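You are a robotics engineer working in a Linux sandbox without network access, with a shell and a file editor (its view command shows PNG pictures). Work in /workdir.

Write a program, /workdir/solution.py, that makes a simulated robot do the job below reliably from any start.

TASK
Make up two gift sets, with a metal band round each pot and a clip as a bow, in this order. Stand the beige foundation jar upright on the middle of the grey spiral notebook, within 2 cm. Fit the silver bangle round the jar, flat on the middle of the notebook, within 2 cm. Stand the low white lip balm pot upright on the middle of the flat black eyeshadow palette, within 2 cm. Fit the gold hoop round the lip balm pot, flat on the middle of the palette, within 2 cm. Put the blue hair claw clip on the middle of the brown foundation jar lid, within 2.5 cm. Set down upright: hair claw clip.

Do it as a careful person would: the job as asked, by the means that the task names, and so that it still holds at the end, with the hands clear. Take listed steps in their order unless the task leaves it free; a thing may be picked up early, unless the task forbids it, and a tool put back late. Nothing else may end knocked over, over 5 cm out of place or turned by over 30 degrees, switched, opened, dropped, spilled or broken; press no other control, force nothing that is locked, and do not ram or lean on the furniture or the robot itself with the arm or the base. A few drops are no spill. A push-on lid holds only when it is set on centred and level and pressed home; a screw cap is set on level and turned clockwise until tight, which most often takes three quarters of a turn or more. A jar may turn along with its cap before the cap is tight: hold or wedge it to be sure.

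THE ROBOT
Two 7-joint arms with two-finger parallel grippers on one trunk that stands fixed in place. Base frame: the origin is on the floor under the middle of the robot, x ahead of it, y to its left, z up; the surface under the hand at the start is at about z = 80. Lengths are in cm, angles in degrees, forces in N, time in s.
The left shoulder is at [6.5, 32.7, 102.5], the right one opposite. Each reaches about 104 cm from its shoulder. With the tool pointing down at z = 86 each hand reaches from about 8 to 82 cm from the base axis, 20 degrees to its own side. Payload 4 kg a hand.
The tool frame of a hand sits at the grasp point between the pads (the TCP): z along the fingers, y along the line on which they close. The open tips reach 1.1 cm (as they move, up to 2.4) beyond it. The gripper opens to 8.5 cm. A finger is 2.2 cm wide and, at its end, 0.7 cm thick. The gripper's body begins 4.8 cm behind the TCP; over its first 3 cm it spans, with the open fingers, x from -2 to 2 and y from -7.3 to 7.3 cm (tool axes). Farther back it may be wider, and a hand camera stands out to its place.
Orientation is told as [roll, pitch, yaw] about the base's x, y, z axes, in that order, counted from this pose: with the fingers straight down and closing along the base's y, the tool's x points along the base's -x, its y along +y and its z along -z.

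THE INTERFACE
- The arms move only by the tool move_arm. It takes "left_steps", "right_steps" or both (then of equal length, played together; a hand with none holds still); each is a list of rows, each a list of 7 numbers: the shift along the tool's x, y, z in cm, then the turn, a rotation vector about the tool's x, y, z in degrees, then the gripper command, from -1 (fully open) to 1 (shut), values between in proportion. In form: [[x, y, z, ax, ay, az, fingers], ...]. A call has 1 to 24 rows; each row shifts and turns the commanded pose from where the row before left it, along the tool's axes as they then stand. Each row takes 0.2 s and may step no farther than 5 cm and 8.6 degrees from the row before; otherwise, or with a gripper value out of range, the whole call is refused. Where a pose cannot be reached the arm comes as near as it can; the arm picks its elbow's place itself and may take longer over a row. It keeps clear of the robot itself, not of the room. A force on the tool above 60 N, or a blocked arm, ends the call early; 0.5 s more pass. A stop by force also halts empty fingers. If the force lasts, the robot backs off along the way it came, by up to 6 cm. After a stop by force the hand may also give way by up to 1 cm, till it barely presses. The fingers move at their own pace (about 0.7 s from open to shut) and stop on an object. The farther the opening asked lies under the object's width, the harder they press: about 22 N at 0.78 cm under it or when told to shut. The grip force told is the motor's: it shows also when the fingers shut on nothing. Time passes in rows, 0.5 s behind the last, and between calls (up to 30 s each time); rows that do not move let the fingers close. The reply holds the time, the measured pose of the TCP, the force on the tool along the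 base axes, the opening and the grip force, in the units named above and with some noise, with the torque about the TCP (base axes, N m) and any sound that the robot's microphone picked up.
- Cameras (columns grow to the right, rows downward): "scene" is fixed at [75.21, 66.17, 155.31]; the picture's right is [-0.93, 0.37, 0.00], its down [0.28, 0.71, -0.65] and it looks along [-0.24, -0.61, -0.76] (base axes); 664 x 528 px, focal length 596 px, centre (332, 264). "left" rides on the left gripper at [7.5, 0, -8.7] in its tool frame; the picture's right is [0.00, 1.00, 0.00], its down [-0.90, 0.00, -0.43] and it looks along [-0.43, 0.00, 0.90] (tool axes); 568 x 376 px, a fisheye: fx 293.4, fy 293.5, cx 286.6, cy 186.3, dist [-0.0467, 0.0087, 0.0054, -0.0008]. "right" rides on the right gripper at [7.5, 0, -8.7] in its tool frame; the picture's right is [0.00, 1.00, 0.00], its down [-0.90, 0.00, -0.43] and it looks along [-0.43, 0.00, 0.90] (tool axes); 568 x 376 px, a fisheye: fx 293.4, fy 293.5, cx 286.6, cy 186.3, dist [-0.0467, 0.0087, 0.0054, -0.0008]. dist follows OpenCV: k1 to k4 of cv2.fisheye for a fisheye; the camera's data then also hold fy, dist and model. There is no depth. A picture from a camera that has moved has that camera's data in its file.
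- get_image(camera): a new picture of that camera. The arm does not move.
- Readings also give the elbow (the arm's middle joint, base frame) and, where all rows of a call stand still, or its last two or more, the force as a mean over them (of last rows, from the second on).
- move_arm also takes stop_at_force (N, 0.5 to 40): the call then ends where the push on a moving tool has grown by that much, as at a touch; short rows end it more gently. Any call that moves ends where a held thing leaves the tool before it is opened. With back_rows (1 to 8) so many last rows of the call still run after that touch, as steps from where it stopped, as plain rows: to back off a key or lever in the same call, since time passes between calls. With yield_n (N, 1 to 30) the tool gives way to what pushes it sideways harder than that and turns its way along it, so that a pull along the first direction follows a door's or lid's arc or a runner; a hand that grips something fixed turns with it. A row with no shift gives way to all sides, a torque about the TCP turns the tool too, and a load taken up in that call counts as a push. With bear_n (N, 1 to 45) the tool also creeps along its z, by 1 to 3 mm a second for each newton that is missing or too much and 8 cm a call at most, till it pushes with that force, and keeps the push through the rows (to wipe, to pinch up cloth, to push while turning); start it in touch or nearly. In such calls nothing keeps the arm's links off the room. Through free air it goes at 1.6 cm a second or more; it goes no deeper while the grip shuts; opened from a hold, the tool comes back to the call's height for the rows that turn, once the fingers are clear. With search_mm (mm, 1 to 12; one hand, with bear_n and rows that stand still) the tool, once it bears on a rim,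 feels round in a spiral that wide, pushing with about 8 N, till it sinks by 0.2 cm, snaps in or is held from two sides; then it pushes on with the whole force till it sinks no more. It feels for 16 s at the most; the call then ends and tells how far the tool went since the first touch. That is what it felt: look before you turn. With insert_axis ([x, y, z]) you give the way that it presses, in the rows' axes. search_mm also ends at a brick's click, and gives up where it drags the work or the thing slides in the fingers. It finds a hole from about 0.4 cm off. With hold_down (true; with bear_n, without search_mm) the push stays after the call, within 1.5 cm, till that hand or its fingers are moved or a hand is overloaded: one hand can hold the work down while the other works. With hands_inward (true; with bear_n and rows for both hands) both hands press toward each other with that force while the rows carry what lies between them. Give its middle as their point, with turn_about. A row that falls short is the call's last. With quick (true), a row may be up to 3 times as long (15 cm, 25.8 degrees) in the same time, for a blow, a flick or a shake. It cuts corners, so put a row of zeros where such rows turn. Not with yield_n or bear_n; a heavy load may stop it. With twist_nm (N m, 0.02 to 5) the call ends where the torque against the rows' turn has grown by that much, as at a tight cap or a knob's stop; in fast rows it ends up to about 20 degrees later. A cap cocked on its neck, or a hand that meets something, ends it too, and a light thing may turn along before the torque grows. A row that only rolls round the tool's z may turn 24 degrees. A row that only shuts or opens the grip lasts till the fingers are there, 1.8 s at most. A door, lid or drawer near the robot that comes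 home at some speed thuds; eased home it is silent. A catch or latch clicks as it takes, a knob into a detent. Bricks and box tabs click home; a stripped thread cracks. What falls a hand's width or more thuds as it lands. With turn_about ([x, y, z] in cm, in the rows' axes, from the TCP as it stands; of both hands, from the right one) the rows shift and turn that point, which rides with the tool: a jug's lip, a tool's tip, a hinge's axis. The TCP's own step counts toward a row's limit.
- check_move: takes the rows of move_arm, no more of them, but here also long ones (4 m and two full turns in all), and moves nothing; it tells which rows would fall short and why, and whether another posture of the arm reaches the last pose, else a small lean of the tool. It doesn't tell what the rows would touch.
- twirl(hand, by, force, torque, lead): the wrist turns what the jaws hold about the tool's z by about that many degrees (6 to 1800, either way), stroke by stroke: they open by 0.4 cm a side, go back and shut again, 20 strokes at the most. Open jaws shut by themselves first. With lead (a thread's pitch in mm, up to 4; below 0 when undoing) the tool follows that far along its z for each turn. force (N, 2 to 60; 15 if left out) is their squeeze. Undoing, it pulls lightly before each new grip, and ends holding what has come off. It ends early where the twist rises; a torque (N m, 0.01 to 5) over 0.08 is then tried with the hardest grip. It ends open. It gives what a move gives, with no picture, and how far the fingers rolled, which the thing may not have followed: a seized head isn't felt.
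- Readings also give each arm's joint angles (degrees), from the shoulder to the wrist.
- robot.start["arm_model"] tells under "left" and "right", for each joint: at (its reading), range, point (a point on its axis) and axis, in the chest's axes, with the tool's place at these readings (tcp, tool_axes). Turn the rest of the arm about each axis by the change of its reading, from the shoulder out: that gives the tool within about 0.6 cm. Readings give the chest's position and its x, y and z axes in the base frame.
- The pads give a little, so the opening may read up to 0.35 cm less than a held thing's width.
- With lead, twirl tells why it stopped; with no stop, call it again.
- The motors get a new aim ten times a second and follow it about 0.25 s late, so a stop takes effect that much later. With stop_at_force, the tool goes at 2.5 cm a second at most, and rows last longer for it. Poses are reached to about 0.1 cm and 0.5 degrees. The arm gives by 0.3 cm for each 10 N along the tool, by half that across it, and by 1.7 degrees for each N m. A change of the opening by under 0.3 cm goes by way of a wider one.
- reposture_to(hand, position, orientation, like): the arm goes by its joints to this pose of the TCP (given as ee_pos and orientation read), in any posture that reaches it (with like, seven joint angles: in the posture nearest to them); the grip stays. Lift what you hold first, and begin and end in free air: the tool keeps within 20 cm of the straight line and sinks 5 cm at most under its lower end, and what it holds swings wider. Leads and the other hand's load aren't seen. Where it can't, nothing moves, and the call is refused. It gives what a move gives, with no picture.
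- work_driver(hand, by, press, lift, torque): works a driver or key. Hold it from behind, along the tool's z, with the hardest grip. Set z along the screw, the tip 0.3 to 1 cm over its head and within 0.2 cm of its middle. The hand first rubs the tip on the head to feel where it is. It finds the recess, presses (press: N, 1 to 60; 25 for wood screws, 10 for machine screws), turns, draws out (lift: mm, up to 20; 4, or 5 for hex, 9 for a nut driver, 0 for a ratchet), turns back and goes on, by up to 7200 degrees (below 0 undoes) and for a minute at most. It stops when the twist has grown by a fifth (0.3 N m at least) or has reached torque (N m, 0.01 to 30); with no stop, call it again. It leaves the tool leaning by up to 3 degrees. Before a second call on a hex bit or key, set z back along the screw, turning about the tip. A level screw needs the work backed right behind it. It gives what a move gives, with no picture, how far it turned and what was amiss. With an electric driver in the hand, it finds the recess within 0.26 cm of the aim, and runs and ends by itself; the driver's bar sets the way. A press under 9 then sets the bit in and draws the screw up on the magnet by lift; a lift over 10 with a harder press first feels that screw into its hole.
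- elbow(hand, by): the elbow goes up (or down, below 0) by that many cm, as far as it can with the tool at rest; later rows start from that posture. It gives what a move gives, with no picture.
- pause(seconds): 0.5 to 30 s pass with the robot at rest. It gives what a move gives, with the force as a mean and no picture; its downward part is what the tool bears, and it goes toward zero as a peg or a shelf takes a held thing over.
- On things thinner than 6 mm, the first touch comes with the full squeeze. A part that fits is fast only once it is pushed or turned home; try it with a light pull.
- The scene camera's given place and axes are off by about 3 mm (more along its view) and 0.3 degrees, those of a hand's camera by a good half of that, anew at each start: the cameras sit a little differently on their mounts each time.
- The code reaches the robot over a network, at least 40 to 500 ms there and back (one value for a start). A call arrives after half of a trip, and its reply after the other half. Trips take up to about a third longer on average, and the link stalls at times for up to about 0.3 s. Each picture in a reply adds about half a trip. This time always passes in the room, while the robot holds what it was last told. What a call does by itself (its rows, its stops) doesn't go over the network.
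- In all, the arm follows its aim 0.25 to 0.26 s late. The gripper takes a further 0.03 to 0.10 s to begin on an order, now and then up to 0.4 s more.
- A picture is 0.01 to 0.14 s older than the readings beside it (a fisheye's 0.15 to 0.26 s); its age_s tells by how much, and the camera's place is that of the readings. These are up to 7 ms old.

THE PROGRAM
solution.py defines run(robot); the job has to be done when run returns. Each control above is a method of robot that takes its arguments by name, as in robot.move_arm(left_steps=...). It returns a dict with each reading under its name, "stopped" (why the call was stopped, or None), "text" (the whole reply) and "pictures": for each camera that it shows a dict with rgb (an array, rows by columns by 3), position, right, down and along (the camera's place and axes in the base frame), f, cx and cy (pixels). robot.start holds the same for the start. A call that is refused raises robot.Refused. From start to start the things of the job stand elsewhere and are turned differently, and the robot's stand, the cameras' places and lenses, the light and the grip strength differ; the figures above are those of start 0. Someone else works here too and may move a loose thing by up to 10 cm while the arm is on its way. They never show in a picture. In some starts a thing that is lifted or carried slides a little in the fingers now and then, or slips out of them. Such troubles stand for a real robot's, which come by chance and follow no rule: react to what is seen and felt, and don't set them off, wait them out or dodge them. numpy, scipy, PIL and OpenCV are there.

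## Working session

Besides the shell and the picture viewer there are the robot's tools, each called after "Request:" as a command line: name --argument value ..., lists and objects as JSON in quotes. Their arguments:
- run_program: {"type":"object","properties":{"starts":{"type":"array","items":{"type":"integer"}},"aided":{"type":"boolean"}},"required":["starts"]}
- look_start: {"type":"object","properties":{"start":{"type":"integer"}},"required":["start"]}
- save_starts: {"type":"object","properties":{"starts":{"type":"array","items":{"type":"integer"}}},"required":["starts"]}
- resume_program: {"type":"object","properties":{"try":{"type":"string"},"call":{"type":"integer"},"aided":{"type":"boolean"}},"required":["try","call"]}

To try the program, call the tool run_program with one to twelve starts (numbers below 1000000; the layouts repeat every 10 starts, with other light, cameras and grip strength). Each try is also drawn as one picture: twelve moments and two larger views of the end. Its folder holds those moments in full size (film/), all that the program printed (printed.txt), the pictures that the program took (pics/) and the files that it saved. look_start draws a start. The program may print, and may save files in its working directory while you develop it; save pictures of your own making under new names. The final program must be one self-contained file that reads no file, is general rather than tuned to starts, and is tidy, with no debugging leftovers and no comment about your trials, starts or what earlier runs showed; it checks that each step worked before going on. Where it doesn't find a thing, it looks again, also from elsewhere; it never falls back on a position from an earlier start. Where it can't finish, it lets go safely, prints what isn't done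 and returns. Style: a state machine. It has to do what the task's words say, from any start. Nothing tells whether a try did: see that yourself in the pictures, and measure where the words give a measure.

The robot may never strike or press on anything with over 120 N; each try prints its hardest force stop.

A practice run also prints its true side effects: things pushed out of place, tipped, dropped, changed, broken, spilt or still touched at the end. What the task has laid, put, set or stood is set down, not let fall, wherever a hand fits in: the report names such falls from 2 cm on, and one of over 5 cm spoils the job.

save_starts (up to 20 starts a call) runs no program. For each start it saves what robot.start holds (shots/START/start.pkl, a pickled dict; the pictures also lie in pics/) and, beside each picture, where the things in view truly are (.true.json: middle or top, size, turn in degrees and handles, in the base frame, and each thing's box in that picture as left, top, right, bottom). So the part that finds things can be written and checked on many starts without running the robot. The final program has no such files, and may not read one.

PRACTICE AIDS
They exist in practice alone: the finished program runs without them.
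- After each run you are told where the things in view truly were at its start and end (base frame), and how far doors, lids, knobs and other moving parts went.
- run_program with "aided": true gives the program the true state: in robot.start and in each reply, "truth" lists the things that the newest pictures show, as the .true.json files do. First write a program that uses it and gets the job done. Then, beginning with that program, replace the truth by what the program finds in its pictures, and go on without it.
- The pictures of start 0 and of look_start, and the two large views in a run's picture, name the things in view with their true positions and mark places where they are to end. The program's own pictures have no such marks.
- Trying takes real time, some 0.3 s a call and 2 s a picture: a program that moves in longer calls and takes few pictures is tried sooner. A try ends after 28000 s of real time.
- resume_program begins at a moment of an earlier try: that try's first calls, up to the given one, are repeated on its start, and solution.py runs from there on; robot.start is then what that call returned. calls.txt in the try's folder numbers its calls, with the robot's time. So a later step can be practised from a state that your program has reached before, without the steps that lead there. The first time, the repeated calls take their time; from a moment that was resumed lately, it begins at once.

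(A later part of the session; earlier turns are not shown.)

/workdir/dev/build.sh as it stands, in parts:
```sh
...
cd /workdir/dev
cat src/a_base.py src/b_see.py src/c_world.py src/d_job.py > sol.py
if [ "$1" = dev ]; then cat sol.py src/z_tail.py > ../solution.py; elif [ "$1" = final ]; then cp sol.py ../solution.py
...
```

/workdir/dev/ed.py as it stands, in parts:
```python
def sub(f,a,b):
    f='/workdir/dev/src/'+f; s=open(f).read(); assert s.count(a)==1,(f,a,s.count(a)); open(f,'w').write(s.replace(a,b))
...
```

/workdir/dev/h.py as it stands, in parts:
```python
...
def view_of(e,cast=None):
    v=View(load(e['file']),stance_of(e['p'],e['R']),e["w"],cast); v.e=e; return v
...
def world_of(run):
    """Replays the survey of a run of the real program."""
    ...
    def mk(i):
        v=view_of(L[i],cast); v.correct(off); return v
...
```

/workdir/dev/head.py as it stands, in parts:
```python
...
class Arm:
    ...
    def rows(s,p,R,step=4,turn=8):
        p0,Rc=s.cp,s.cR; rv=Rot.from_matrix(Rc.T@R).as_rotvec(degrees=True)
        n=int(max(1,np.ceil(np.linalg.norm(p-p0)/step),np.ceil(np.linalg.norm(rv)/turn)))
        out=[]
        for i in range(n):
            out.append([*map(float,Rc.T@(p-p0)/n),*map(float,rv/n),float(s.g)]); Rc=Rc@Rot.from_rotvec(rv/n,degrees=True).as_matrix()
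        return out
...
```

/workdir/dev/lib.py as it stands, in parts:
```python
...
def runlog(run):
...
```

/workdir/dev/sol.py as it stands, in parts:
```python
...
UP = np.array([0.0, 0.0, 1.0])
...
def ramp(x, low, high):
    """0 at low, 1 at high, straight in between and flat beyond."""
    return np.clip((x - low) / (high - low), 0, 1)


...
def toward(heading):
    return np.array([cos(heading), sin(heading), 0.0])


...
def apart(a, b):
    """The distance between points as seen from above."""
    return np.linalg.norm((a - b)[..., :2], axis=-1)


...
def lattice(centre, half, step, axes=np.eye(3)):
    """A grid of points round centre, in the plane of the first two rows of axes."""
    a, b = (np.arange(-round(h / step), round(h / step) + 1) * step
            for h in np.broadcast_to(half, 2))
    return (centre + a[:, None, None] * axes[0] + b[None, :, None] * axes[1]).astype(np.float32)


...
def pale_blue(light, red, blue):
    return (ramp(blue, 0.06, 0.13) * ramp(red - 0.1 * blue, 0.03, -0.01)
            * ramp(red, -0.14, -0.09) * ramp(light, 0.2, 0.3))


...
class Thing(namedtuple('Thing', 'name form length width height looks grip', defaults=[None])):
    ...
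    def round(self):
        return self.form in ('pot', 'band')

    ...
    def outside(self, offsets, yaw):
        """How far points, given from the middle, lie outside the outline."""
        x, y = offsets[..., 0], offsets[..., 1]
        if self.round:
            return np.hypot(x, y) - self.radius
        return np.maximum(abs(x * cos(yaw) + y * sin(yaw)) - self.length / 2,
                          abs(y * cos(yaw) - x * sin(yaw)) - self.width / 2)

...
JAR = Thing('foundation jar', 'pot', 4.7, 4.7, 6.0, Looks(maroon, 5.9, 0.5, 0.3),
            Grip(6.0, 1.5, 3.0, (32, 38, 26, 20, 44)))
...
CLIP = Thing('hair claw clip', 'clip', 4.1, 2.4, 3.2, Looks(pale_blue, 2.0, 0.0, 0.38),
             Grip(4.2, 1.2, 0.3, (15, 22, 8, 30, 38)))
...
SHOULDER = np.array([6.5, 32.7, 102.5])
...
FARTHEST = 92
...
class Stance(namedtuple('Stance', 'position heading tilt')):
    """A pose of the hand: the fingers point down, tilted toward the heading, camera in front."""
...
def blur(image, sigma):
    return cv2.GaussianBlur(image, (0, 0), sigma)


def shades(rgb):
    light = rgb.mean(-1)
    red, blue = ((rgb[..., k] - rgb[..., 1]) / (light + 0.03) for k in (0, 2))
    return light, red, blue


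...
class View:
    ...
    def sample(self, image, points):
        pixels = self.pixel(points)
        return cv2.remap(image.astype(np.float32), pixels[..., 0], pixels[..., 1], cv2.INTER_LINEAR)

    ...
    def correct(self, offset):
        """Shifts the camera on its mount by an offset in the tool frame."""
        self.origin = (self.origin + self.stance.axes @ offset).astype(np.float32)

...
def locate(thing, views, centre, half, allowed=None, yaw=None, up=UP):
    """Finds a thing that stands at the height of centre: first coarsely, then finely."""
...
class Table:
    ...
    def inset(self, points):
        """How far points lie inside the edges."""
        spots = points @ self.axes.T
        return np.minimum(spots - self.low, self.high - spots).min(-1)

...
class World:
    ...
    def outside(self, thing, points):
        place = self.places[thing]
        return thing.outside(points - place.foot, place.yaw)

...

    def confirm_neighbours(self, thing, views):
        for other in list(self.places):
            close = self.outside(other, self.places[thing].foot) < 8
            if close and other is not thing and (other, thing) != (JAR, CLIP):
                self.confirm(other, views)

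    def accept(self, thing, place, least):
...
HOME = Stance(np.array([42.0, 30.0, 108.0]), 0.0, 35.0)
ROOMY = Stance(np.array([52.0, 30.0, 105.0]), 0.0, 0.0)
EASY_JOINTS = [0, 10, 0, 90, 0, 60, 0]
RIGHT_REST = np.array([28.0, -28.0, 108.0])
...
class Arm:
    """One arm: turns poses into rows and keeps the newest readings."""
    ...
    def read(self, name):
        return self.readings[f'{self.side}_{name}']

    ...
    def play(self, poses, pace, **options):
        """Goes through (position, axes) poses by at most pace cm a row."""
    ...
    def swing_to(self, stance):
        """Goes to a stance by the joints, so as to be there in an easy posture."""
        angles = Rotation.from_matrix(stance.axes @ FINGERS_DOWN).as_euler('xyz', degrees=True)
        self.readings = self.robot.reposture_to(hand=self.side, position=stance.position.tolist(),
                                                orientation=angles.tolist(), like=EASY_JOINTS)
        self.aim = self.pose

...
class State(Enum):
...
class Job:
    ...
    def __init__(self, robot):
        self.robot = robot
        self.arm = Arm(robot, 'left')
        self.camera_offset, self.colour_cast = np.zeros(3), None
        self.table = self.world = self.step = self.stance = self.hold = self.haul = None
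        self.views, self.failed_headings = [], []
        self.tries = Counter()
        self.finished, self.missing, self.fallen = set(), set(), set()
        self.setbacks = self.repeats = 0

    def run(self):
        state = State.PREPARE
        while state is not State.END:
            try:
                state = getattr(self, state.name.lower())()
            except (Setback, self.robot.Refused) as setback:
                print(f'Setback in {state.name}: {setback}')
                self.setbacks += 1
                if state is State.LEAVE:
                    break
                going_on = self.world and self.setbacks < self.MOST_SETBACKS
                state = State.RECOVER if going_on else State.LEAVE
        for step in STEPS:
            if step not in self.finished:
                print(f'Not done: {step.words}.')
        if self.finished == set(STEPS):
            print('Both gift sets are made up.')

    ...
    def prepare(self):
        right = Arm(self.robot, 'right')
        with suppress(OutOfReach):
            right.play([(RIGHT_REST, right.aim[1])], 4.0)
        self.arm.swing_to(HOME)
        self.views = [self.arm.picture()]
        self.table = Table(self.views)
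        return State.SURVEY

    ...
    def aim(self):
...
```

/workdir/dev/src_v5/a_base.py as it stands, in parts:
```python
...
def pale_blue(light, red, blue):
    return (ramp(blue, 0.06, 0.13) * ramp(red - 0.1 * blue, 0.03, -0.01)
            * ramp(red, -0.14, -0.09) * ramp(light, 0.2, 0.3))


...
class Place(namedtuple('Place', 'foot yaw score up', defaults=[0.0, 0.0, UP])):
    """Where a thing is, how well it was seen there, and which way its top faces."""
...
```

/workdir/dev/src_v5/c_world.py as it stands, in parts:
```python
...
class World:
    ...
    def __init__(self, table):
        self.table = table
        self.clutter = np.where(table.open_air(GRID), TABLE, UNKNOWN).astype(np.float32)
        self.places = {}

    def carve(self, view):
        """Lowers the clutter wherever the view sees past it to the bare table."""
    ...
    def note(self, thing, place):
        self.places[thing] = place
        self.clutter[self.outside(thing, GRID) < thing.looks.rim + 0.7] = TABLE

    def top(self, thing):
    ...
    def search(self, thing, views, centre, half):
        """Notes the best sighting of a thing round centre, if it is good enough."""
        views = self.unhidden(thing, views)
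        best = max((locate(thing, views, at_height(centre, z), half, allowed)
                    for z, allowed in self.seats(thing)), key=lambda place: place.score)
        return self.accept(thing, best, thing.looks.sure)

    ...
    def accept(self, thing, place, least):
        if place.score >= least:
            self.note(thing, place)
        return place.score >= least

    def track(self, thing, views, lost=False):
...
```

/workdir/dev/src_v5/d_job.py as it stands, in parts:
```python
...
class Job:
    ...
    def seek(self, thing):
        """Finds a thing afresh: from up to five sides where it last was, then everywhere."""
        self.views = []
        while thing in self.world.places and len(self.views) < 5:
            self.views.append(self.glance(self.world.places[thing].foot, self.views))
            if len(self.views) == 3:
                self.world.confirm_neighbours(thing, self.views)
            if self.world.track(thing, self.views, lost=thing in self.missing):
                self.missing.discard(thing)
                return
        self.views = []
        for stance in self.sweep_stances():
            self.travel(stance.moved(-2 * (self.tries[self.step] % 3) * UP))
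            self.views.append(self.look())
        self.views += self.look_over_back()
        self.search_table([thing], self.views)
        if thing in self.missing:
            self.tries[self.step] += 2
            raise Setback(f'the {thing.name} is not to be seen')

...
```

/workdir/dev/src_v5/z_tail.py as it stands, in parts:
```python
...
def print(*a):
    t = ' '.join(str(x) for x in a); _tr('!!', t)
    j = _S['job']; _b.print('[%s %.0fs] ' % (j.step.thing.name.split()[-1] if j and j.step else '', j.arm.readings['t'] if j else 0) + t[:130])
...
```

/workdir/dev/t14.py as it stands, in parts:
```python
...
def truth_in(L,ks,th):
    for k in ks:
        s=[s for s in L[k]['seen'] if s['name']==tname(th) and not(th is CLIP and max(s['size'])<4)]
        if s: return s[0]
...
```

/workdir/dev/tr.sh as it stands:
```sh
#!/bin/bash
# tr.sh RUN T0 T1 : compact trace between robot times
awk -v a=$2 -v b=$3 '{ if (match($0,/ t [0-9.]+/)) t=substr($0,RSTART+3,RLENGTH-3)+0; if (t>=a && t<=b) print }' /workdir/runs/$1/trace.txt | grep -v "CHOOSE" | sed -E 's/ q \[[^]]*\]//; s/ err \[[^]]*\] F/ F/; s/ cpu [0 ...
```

View /workdir/v/a.png

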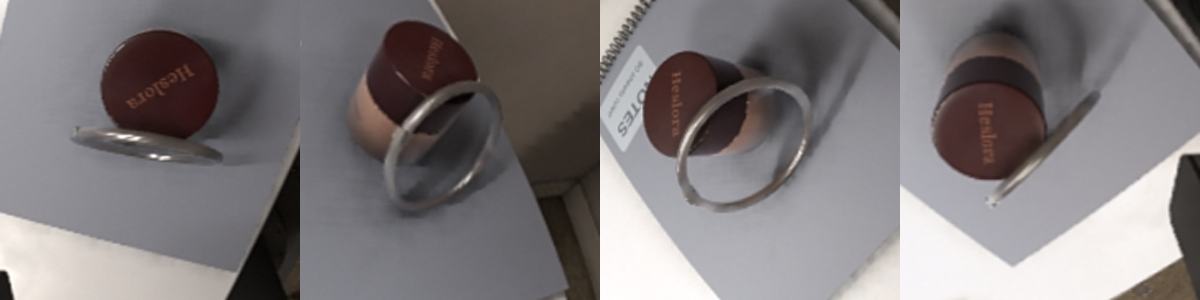

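```bash
cd /workdir/dev; ./tr.sh 021_start96 670 830 150 | grep -v "  mv" | head -60; python3 t19.py 021 | tail -12
```

```text
== RECOVER hair claw clip t 671.8
== LAY_DOWN hair claw clip t 672.8
!! Setback in LAY_DOWN: the hair claw clip has slid in the fingers
== RECOVER hair claw clip t 675.1
== LAY_DOWN hair claw clip t 676.2
== FIND hair claw clip t 687.7
  pic 53
  pic 54
  pic 55
  see spiral notebook OK 0.63 [53.13, -8.3, 80.0] yaw 140 lean 0 err [-0.27, 0.2] tilt None yaw None z None
  see bangle OK 0.30 [52.43, -9.04, 81.1] yaw 186 lean 0 err [-0.27, -0.34] tilt 0 yaw -11.0 z [81.1, 81.6]
  see hair claw clip no 0.38 [51.06, -0.59, 81.1] yaw 159 lean 0 err [-0.16, 0.34] tilt 0 yaw 153.0 z [81.1, 84.2]
  pic 56
  see hair claw clip no 0.37 [51.0, -0.53, 81.1] yaw 162 lean 0 err [-0.22, 0.4] tilt 0 yaw 153.0 z [81.1, 84.2]
  pic 57
  see hair claw clip OK 0.40 [51.12, -0.53, 81.1] yaw 162 lean 0 err [-0.1, 0.4] tilt 0 yaw 153.0 z [81.1, 84.2]
== APPROACH hair claw clip t 727.5
  grasp hair claw clip [50.83, -0.43, 84.0] h-18 t15 cost 0.18 yaw 162
  pic 58
!! Setback in APPROACH: the hair claw clip is no longer where it was
== RECOVER hair claw clip t 736.5
== FIND hair claw clip t 739.7
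  pic 59
  pic 60
  pic 61
  see spiral notebook OK 0.49 [53.28, -8.4, 80.0] yaw 140 lean 0 err [-0.12, 0.1] tilt None yaw None z None
  see bangle OK 0.43 [52.58, -8.49, 81.1] yaw 186 lean 0 err [-0.12, 0.21] tilt 0 yaw -11.0 z [81.1, 81.6]
  see hair claw clip no 0.36 [51.06, -0.77, 81.1] yaw 150 lean 0 err [-0.16, 0.16] tilt 0 yaw 153.0 z [81.1, 84.2]
  pic 62
  see hair claw clip no 0.38 [51.18, -0.71, 81.1] yaw 150 lean 0 err [-0.04, 0.22] tilt 0 yaw 153.0 z [81.1, 84.2]
  pic 63
  see hair claw clip OK 0.38 [51.12, -0.59, 81.1] yaw 156 lean 0 err [-0.1, 0.34] tilt 0 yaw 153.0 z [81.1, 84.2]
== APPROACH hair claw clip t 776.2
  grasp hair claw clip [50.84, -0.46, 84.0] h-24 t15 cost 0.08 yaw 156
  pic 64
!! Setback in APPROACH: the hair claw clip is no longer where it was
== RECOVER hair claw clip t 785.5
== FIND hair claw clip t 788.8
  pic 65
  pic 66
  pic 67
  see spiral notebook OK 0.62 [53.23, -8.35, 80.0] yaw 140 lean 0 err [-0.17, 0.15] tilt None yaw None z None
  see bangle OK 0.34 [52.48, -8.44, 81.1] yaw 186 lean 0 err [-0.22, 0.26] tilt 0 yaw -11.0 z [81.1, 81.6]
  see hair claw clip OK 0.39 [51.06, -0.59, 81.1] yaw 159 lean 0 err [-0.16, 0.34] tilt 0 yaw 153.0 z [81.1, 84.2]
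== APPROACH hair claw clip t 809.5
  grasp hair claw clip [50.78, -0.48, 84.0] h-21 t15 cost 0.10 yaw 159
  pic 68
== GRIP hair claw clip t 820.6
== CARRY hair claw clip t 824.9
92 LAY_DOWN lip 453.0 from ([59.0, 11.0, 88.0], (-55, 38), [43.0, 28.0, -46.0], [-9, 37, -26, 108, -47, 15, 89]) to ([64.0, 15.0, 88.0], (13, 38), [46.0, 26.0, 43.0], [16, 38, -21, 103, -100, -37, 71]) 
92 FIND hoop 636.7 from ([60.0, 24.0, 93.0], (-41, 40), [41.0, 31.0, -48.0], [-25, 28, -25, 112, -52, 21, 93]) to ([46.0, -5.0, 93.0], (-11, 40), [41.0, 31.0, 49.0], [21, 40, -58, 111, -92, -62, 66]) 
95 APPROACH lip 422.5 from ([60.0, 14.0, 93.0], (12, 40), [44.0, 30.0, 46.0], [66, 36, 48, 109, 3, 14, -47]) to ([71.0, 30.0, 90.0], (-85, 38), [66.0, 81.0, -100.0], [-6, 59, 22, 51, 124, -88, -65]) 
95 APPROACH hai 799.8 from ([52.0, 28.0, 93.0], (-42, 40), [35.0, 34.0, -57.0], [-54, 31, -54, 123, -31, 12, 81]) to ([56.0, 9.0, 89.0], (42, 30), [52.0, 55.0, 84.0], [58, 40, 27, 89, -163, -49, 90]) 
96 CARRY lip ba 417.4 from ([66.0, 37.0, 84.0], (-45, 38), [50.0, 40.0, -66.0], [-32, 47, -19, 95, -44, 31, 102]) to ([51.0, 19.0, 86.0], (-47, 38), [33.0, 28.0, -48.0], [-39, 43, -55, 128, -60, -8, 110]) 
[[  32.   21. -108.  -57.  -17.  -67.   35.  -93.    0. -146.]
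 [  36.   25. -104.  -40.   -2.  -51.   42.  -73.   11. -112.]
 [  39.   27.  -66.  -27.   23.  -32.   47.  -47.   17.  -81.]
 [  56.   49.    1.   29.   42.    4.   80.   -6.   49.    2.]
 [  67.   78.   75.   59.   61.   28.  116.   34.   78.  103.]
 [  68.   84.   90.   76.   66.   49.  123.   62.   85.  112.]
 [  70.   87.  114.   99.   71.   65.  130.  102.   89.  138.]]
```

```bash
cd /workdir/dev; cat > t24.py <<'EOF'
from t14 import *
r='021_start96'; L,V,W,mk=world_of(r); c=np.array([51.2,-0.9,83.1]); rows=[[],[]]
for k in (53,54,55,58,64):
    v=mk(k); P=lattice(c,6,0.05); im=v.sample(blur(v.rgb,0.5),P); l,rd,b=shades(im)
    rows[0].append(im); rows[1].append(np.dstack([pale_blue(l,rd,b)]*3))
    m=CLIP.outside(P-c,153); print(k,'in',[np.round(np.percentile(x[m<-0.3],(10,50,90)),2).tolist() for x in (l,rd,b)],'out',[np.round(np.percentile(x[(m>1)&(m<2)],(10,50,90)),2).tolist() for x in (l,rd,b)])
Image.fromarray((np.vstack([np.hstack(x) for x in rows])*255).astype(np.uint8)).save('/workdir/v/a.png')
EOF
python3 t24.py; grep -h "see hair claw" ../runs/01[5-9]*/trace.txt ../runs/02*/trace.txt | awk '{z=$9; sub(/\]/,"",z); k=(z<80.5)?"table":(z<82)?"mat":"jar"; print k,$5,$6}' | sort | awk '{a[$1" "$2]=a[$1" "$2]" "$3} END{for(k in a){n=split(a[k],x," "); print k, n, x[1],x[2],x[3],x[4],x[5],x[6],"..",x[int(n/2)+1],"..",x[n]}}'
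```

```text
53 in [[0.22, 0.47, 0.65], [-0.07, -0.06, -0.04], [0.17, 0.23, 0.31]] out [[0.42, 0.54, 0.61], [-0.05, -0.04, -0.03], [0.08, 0.09, 0.1]]
54 in [[0.38, 0.52, 0.66], [-0.07, -0.06, -0.03], [0.12, 0.21, 0.25]] out [[0.25, 0.43, 0.5], [-0.05, -0.04, 0.11], [-0.01, 0.1, 0.11]]
55 in [[0.22, 0.42, 0.69], [-0.06, -0.05, -0.03], [0.09, 0.18, 0.26]] out [[0.45, 0.66, 0.92], [-0.04, -0.03, -0.01], [0.01, 0.07, 0.08]]
58 in [[0.19, 0.38, 0.54], [-0.07, -0.06, -0.04], [0.14, 0.24, 0.29]] out [[0.18, 0.42, 0.59], [-0.05, -0.04, -0.01], [0.01, 0.09, 0.1]]
64 in [[0.18, 0.34, 0.54], [-0.07, -0.06, -0.04], [0.14, 0.25, 0.3]] out [[0.18, 0.43, 0.6], [-0.05, -0.04, -0.01], [0.01, 0.09, 0.1]]
jar OK 36 0.48 0.51 0.51 0.54 0.56 0.56 .. 0.63 .. 0.72
mat OK 7 0.38 0.39 0.40 0.64 0.66 0.67 .. 0.64 .. 0.70
mat no 4 0.36 0.37 0.38 0.38   .. 0.38 .. 0.38
table OK 218 0.42 0.46 0.47 0.48 0.49 0.51 .. 0.71 .. 0.81
```

View /workdir/v/a.png

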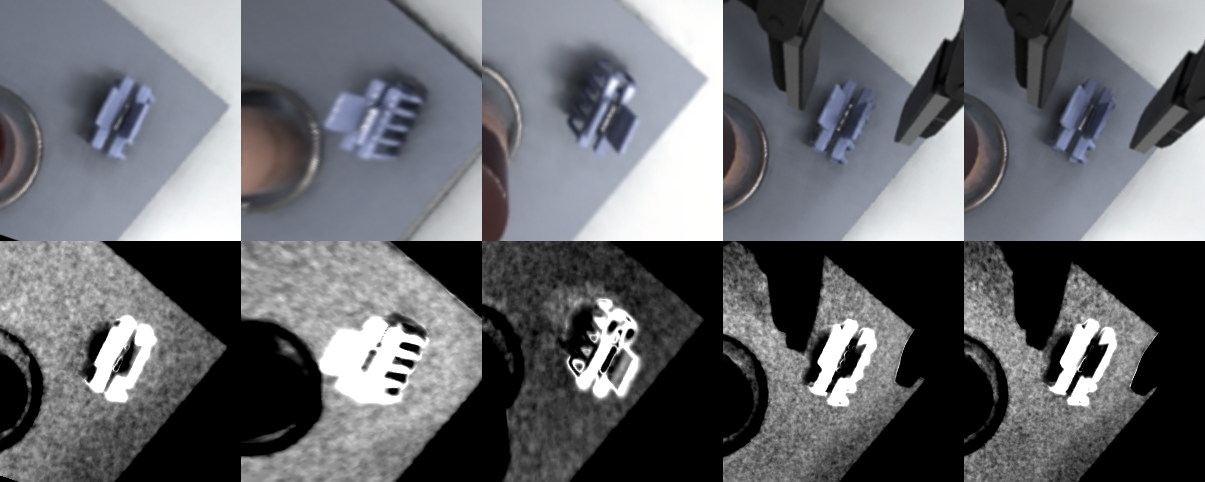

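```bash
cd /workdir/dev; cat > t25.py <<'EOF'
from t14 import *
from multiprocessing import Pool
def rest(light,red,blue): return ramp(red - 0.1 * blue, 0.03, -0.01)* ramp(red, -0.14, -0.09) 
VAR={'old':pale_blue,
 'hi':lambda l,r,b: ramp(b,0.10,0.15)*rest(l,r,b)*ramp(l,0.2,0.3),
 'rel':lambda l,r,b: ramp(b-max(np.median(b),0),0.04,0.11)*ramp(b,0.06,0.13)*rest(l,r,b)*ramp(l,0.2,0.3),
 'rel2':lambda l,r,b: ramp(b-max(np.median(b),0),0.04,0.10)*ramp(b,0.06,0.13)*rest(l,r,b)*ramp(l,0.12,0.25)}
def one(r):
    L,V,W,mk=world_of(r); out=[]
    for k,e in enumerate(L):
        if e['tag'] not in ('find hair claw clip','approach hair claw clip','check hair claw clip'): continue
        t=truth_in(L,[k],CLIP)
        if t is None or t['tilt']>10: continue
        c=np.array(t['centre'])+0.6*toward(t['yaw']+90); c[2]=t['foot_top_z'][0]; v=mk(k)
        if v.sample(v.clear,lattice(c+2*UP,1,0.5)).mean()<0.9: continue
        row=[]
        for n,f in VAR.items():
            th=CLIP._replace(looks=CLIP.looks._replace(colour=f)); p=locate(th,[v],c,1.2,yaw=t['yaw'])
            row+=[p.score,apart(p.foot,c),abs(p.yaw-t['yaw'])]
        out.append([c[2]]+row)
    T=L[7]['truth']; c=np.array(T['hair claw clip']['centre'])+0.6*toward(T['hair claw clip']['yaw']+90); c[2]=80; row=[]; W.places={}
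    for n,f in VAR.items():
        th=CLIP._replace(looks=CLIP.looks._replace(colour=f)); al=lambda p:(W.table.inset(p)>0)&(apart(p,SHOULDER)<FARTHEST)
        p=locate(th,V,c,1.2); q=locate(th,V,c,35,lambda p:al(p)&(apart(p,c)>3)); row+=[p.score,apart(p.foot,c),q.score]
    return out+[[0]+row]
if __name__=='__main__':
    R=[os.path.basename(d) for p in sys.argv[1:] for d in sorted(glob.glob('/workdir/runs/%s*'%p))]
    A=np.array(sum(Pool(2).map(one,R),[])); np.set_printoptions(precision=2,suppress=True,linewidth=150)
    for name,m in (('survey',A[:,0]==0),('table',abs(A[:,0]-80)<0.4),('mat',(A[:,0]>80.5)&(A[:,0]<83)),('jar',A[:,0]>83)):
        print(name,m.sum())
        for i,n in enumerate(VAR): print('  ',n,'score',np.percentile(A[m,1+3*i],(0,5,50)),'err',np.percentile(A[m,2+3*i],(50,95,100)),'yaw/rival',np.percentile(A[m,3+3*i],(50,95,100)))
EOF
time python3 t25.py 016 017 018 019 021
```

```text
survey 35
   old score [0.57 0.64 0.72] err [0.35 0.62 0.68] yaw/rival [0.23 0.28 0.28]
   hi score [0.46 0.49 0.6 ] err [0.3  0.58 0.63] yaw/rival [0.21 0.26 0.27]
   rel score [0.56 0.62 0.71] err [0.35 0.61 0.68] yaw/rival [0.21 0.27 0.27]
   rel2 score [0.57 0.63 0.72] err [0.34 0.61 0.68] yaw/rival [0.21 0.27 0.28]
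table 113
   old score [0.39 0.55 0.73] err [0.19 0.92 2.13] yaw/rival [ 3.  33.6 42. ]
   hi score [0.29 0.42 0.67] err [0.22 0.86 1.95] yaw/rival [ 3.  34.8 42. ]
   rel score [0.37 0.53 0.72] err [0.22 0.92 2.13] yaw/rival [ 3.  33.6 42. ]
   rel2 score [0.38 0.54 0.74] err [0.22 0.92 2.13] yaw/rival [ 3.  33.6 42. ]
mat 24
   old score [0.25 0.25 0.47] err [0.31 0.73 0.85] yaw/rival [ 9. 30. 30.]
   hi score [0.54 0.56 0.68] err [0.26 0.68 0.72] yaw/rival [ 6. 21. 27.]
   rel score [0.46 0.48 0.63] err [0.25 0.72 0.73] yaw/rival [ 6. 21. 21.]
   rel2 score [0.56 0.61 0.7 ] err [0.27 0.78 0.84] yaw/rival [ 6. 21. 21.]
jar 34
   old score [0.48 0.51 0.62] err [0.22 0.49 0.55] yaw/rival [3.   7.05 9.  ]
   hi score [0.58 0.59 0.66] err [0.23 0.49 0.55] yaw/rival [3. 9. 9.]
   rel score [0.51 0.55 0.63] err [0.23 0.49 0.59] yaw/rival [3. 9. 9.]
   rel2 score [0.59 0.62 0.67] err [0.23 0.5  0.55] yaw/rival [3. 9. 9.]
real	5m20.936s
user	8m35.245s
sys	0m10.658s
```

```bash
cd /workdir/dev; cat > e34.py <<'EOF'
from ed import *
sub('a_base.py', """    return (ramp(blue, 0.06, 0.13) * ramp(red - 0.1 * blue, 0.03, -0.01)
            * ramp(red, -0.14, -0.09) * ramp(light, 0.2, 0.3))
""", """    bluer_than_ground = ramp(blue - max(np.median(blue), 0), 0.04, 0.1)
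    return (bluer_than_ground * ramp(blue, 0.06, 0.13) * ramp(red - 0.1 * blue, 0.03, -0.01)
            * ramp(red, -0.14, -0.09) * ramp(light, 0.12, 0.25))
""")
sub('c_world.py', """        self.places = {}

""", """        self.places, self.glimpses = {}, {}

""")
sub('c_world.py', """        self.places[thing] = place
        self.clutter""", """        self.places[thing] = place
        self.glimpses.pop(thing, None)
        self.clutter""")
sub('c_world.py', """        if place.score >= least:
            self.note(thing, place)
        return place.score >= least
""", """        \"\"\"Notes a sighting that is good enough, and remembers the best one that nearly is.\"\"\"
        if place.score >= least:
            self.note(thing, place)
        elif place.score > max(0.8 * least, self.glimpses.get(thing, Place(None)).score):
            self.glimpses[thing] = place
        return place.score >= least
""")
sub('d_job.py', """        if thing in self.missing:
            self.tries[self.step] += 2
""", """        if thing in self.missing and thing in self.world.glimpses:
            self.world.note(thing, self.world.glimpses[thing])
            self.missing.discard(thing)
        if thing in self.missing:
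            self.tries[self.step] += 2
""")
EOF
python3 e34.py; ./build.sh; cd ../runs; grep -H "see hair claw clip OK" 01[6-9]*/trace.txt 02*/trace.txt | python3 -c "
import sys,re
for l in sys.stdin:
    m=re.search(r'yaw (-?\d+) lean.*err \[(.*?)\] tilt (\S+) yaw (\S+) z \[(.*?),',l)
    if m and m[4]!='None':
        d=(int(m[1])-float(m[4])+90)%180-90
        if abs(d)>12: print(l[:11],l[40:47],'dyaw',d,'err',m[2],'tilt',m[3],'z',m[5])
"
```

```text
017_start70 ip OK 0 dyaw 14.0 err -0.07, 0.12 tilt 0 z 80.0
017_start71 ip OK 0 dyaw -13.0 err -0.38, 0.21 tilt 0 z 80.0
017_start71 ip OK 0 dyaw -13.0 err -0.5, -0.03 tilt 0 z 80.0
017_start71 ip OK 0 dyaw -13.0 err -0.5, -0.03 tilt 0 z 80.0
017_start71 ip OK 0 dyaw 14.0 err -0.2, 0.33 tilt 0 z 80.0
017_start71 ip OK 0 dyaw -18.0 err -0.65, -0.04 tilt 0 z 80.0
017_start71 ip OK 0 dyaw -57.0 err -0.89, 0.26 tilt 0 z 80.0
017_start72 ip OK 0 dyaw 47.0 err -0.01, 0.27 tilt 0 z 80.0
017_start72 ip OK 0 dyaw 89.0 err -0.19, 0.27 tilt 0 z 80.0
017_start72 ip OK 0 dyaw -55.0 err -0.37, -0.15 tilt 0 z 80.0
017_start72 ip OK 0 dyaw -43.0 err -0.43, -0.09 tilt 0 z 80.0
017_start72 ip OK 0 dyaw -38.0 err -0.61, -0.2 tilt 0 z 80.0
017_start73 ip OK 0 dyaw -13.0 err -0.36, 0.05 tilt 0 z 80.0
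017_start73 ip OK 0 dyaw -22.0 err -0.54, -0.01 tilt 0 z 80.0
017_start73 ip OK 0 dyaw -51.0 err -0.57, 0.15 tilt 0 z 80.0
017_start74 ip OK 0 dyaw -19.0 err -0.75, -0.17 tilt 0 z 80.0
017_start74 ip OK 0 dyaw -22.0 err -0.75, -0.17 tilt 0 z 80.0
017_start74 ip OK 0 dyaw -22.0 err -0.69, -0.17 tilt 0 z 80.0
017_start74 ip OK 0 dyaw -28.0 err -0.75, 0.01 tilt 0 z 80.0
017_start74 ip OK 0 dyaw -13.0 err -0.85, 0.06 tilt 0 z 80.0
017_start74 ip OK 0 dyaw -55.0 err -1.51, 1.2 tilt 0 z 80.0
017_start74 ip OK 0 dyaw -13.0 err -0.31, 0.18 tilt 0 z 80.0
017_start75 ip OK 0 dyaw -22.0 err -0.37, -0.03 tilt 0 z 80.0
017_start75 ip OK 0 dyaw 20.0 err 0.29, 0.51 tilt 0 z 80.0
021_start90 ip OK 0 dyaw -13.0 err -0.25, 0.06 tilt 0 z 80.0
021_start95 ip OK 0 dyaw 16.0 err -0.31, -0.1 tilt 0 z 80.0
```

```bash
cd /workdir/dev; cat > t26.py <<'EOF'
from t14 import *
from multiprocessing import Pool
def one(r):
    L=runlog(r); out=[]; cast=np.median([view_of(L[i]).cast for i in (1,2,3,4)],0)
    for k,e in enumerate(L):
        if e['tag'] not in ('find hair claw clip','approach hair claw clip','check hair claw clip'): continue
        t=truth_in(L,[k],CLIP)
        if t is None or t['tilt']>10: continue
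        c=np.array(t['centre'])+0.6*toward(t['yaw']+90); c[2]=t['foot_top_z'][0]; v=view_of(e,cast); v.correct(np.array(e['off']))
        if v.sample(v.clear,lattice(c+2*UP,1,0.5)).mean()<0.9: continue
        p=locate(CLIP,[v],c,1.2); d=v.origin-c
        out.append((r,k,e['tag'][:5]+('' if L[k-1]['tag']!=e['tag'] else '+'),round(c[2]),round(np.degrees(np.arctan2(np.hypot(*d[:2]),d[2]))),round(p.score,2),round(float(apart(p.foot,c)),2),round((p.yaw-t['yaw']+90)%180-90)))
    return out
if __name__=='__main__':
    R=[os.path.basename(d) for p in sys.argv[1:] for d in sorted(glob.glob('/workdir/runs/%s*'%p))]
    A=sum(Pool(2).map(one,R),[])
    for tag in sorted({a[2] for a in A}): print(tag,len([a for a in A if a[2]==tag]),np.percentile([abs(a[-1]) for a in A if a[2]==tag],(50,90,100)))
    for a in A:
        if abs(a[-1])>12: print(a)
EOF
python3 t26.py 016 017 018 019 021
```

```text
appro 50 [ 1.   9.5 86. ]
appro+ 3 [1. 1. 1.]
check 34 [ 3.5  9.  10. ]
find  50 [ 1.   9.5 26. ]
find + 34 [18. 57. 86.]
('016_start67', 26, 'find ', 80, 8, 0.43, 0.4, 23)
('017_start71', 80, 'find +', 80, 43, 0.78, 0.73, -63)
('017_start71', 81, 'appro', 80, 48, 0.73, 0.67, -72)
('017_start72', 62, 'find ', 80, 8, 0.45, 0.35, 23)
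('017_start72', 64, 'find ', 80, 13, 0.37, 0.52, -26)
('017_start72', 65, 'find +', 80, 46, 0.58, 0.97, -26)
('017_start72', 66, 'find +', 80, 44, 0.74, 0.31, -86)
('017_start73', 77, 'find +', 80, 43, 0.81, 0.4, -39)
('017_start73', 78, 'appro', 80, 51, 0.78, 0.55, -54)
('017_start74', 91, 'find +', 80, 43, 0.82, 1.03, -43)
('017_start74', 92, 'appro', 80, 58, 0.69, 1.96, -61)
('017_start75', 69, 'find +', 80, 45, 0.85, 0.68, -20)
('018_start84', 25, 'appro', 80, 15, 0.65, 1.27, 86)
('019_start91', 31, 'find +', 81, 35, 0.79, 0.3, 21)
('019_start91', 32, 'find +', 81, 34, 0.78, 0.35, -18)
('021_start90', 59, 'find +', 80, 39, 0.78, 0.4, -78)
('021_start92', 60, 'find +', 80, 32, 0.83, 0.08, 13)
('021_start93', 72, 'find +', 80, 33, 0.78, 0.06, 22)
('021_start93', 73, 'find +', 80, 35, 0.69, 0.13, -20)
('021_start94', 60, 'find ', 80, 10, 0.54, 0.51, -19)
('021_start94', 62, 'find +', 80, 32, 0.76, 0.68, 17)
('021_start95', 56, 'find ', 80, 4, 0.65, 0.18, -14)
('021_start95', 57, 'find +', 80, 38, 0.66, 0.68, 16)
('021_start95', 58, 'find +', 80, 38, 0.73, 0.48, -77)
('021_start95', 59, 'appro', 80, 4, 0.64, 0.13, -14)
('021_start96', 54, 'find +', 81, 39, 0.71, 0.78, -21)
('021_start96', 55, 'find +', 81, 31, 0.64, 0.65, 18)
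('021_start96', 57, 'find +', 81, 23, 0.74, 0.06, -15)
('021_start96', 60, 'find +', 81, 35, 0.78, 0.32, 18)
('021_start96', 61, 'find +', 81, 39, 0.69, 0.78, -21)
('021_start96', 63, 'find +', 81, 30, 0.63, 0.7, 18)
('021_start96', 66, 'find +', 81, 39, 0.69, 0.84, -21)
('021_start96', 67, 'find +', 81, 30, 0.64, 0.65, 18)
```

```bash
cd /workdir/dev; cat > e35.py <<'EOF'
from ed import *
sub('c_world.py', """    def confirm_neighbours(self, thing, views):
        for other in list(self.places):
            close = self.outside(other, self.places[thing].foot) < 8
            if close and other is not thing and (other, thing) != (JAR, CLIP):
""", """    def confirm_neighbours(self, thing, views):
        \"\"\"Confirms the things near one, but for the clip, which must be seen from above.\"\"\"
        for other in list(self.places):
            close = self.outside(other, self.places[thing].foot) < 8
            if close and other not in (thing, CLIP) and (other, thing) != (JAR, CLIP):
""")
sub('d_job.py', """                going_on = self.world and self.setbacks < self.MOST_SETBACKS
                state = State.RECOVER if going_on else State.LEAVE
""", """                state, most = ((State.RECOVER, self.MOST_SETBACKS) if self.world
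                               else (State.PREPARE, len(FIRST_HEADINGS)))
                if self.setbacks >= most:
                    state = State.LEAVE
""")
sub('d_job.py', """        self.arm.swing_to(HOME)
""", """        self.arm.swing_to(HOME._replace(heading=FIRST_HEADINGS[self.setbacks]))
""")
sub('d_job.py', """ROOMY = Stance(""", """FIRST_HEADINGS = (0.0, -30.0, 30.0)
ROOMY = Stance(""")
sub('d_job.py', """        right = Arm(self.robot, 'right')
        with suppress(OutOfReach):
            right.play([(RIGHT_REST, right.aim[1])], 4.0)
""", """        with suppress(OutOfReach):
            self.other_arm.play([(RIGHT_REST, self.other_arm.aim[1])], 4.0)
""")
sub('d_job.py', """        self.arm = Arm(robot, 'left')
""", """        self.arm, self.other_arm = Arm(robot, 'left'), Arm(robot, 'right')
""")
EOF
python3 e35.py; ./build.sh dev; python3 -c "import sol"; awk 'length>100{print FILENAME": "FNR": "length}' src/[a-d]*.py
cat > unused.py <<'EOF'
import ast,re,builtins
s=open('sol.py').read(); t=ast.parse(s)
defs=[n.name for n in ast.walk(t) if isinstance(n,(ast.FunctionDef,ast.ClassDef))]+[x.id for n in t.body if isinstance(n,ast.Assign) for tg in n.targets for x in ast.walk(tg) if isinstance(x,ast.Name)]+[a.asname or a.name for n in t.body if isinstance(n,(ast.Import,ast.ImportFrom)) for a in n.names]
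print('used once:',[d for d in defs if len(re.findall(r'\b%s\b'%d,s))<2])
for f in ast.walk(t):
    if isinstance(f,ast.FunctionDef):
        st={x.id for x in ast.walk(f) if isinstance(x,ast.Name) and isinstance(x.ctx,ast.Store)}|{a.arg for a in f.args.args}
        ld={x.id for x in ast.walk(f) if isinstance(x,ast.Name) and isinstance(x.ctx,ast.Load)}
        u=st-ld-{'_','self'}
        if u: print('unused in',f.name,u)
allst={x.id for x in ast.walk(t) if isinstance(x,ast.Name) and isinstance(x.ctx,ast.Store)}|{a.arg for f in ast.walk(t) if isinstance(f,ast.arguments) for a in f.args+[x for x in (f.vararg,f.kwarg) if x]}|set(defs)|set(dir(builtins))|{h.name for h in ast.walk(t) if isinstance(h,ast.ExceptHandler)}
print('undefined',{x.id for x in ast.walk(t) if isinstance(x,ast.Name)}-allst)
EOF
python3 unused.py; cp -r src src_v6
```

```text
used once: ['prepare', 'survey', 'choose', 'find', 'approach', 'slide_out', 'carry', 'check', 'recover', 'lay_down', 'leave']
unused in gold {'light'}
undefined set()
```

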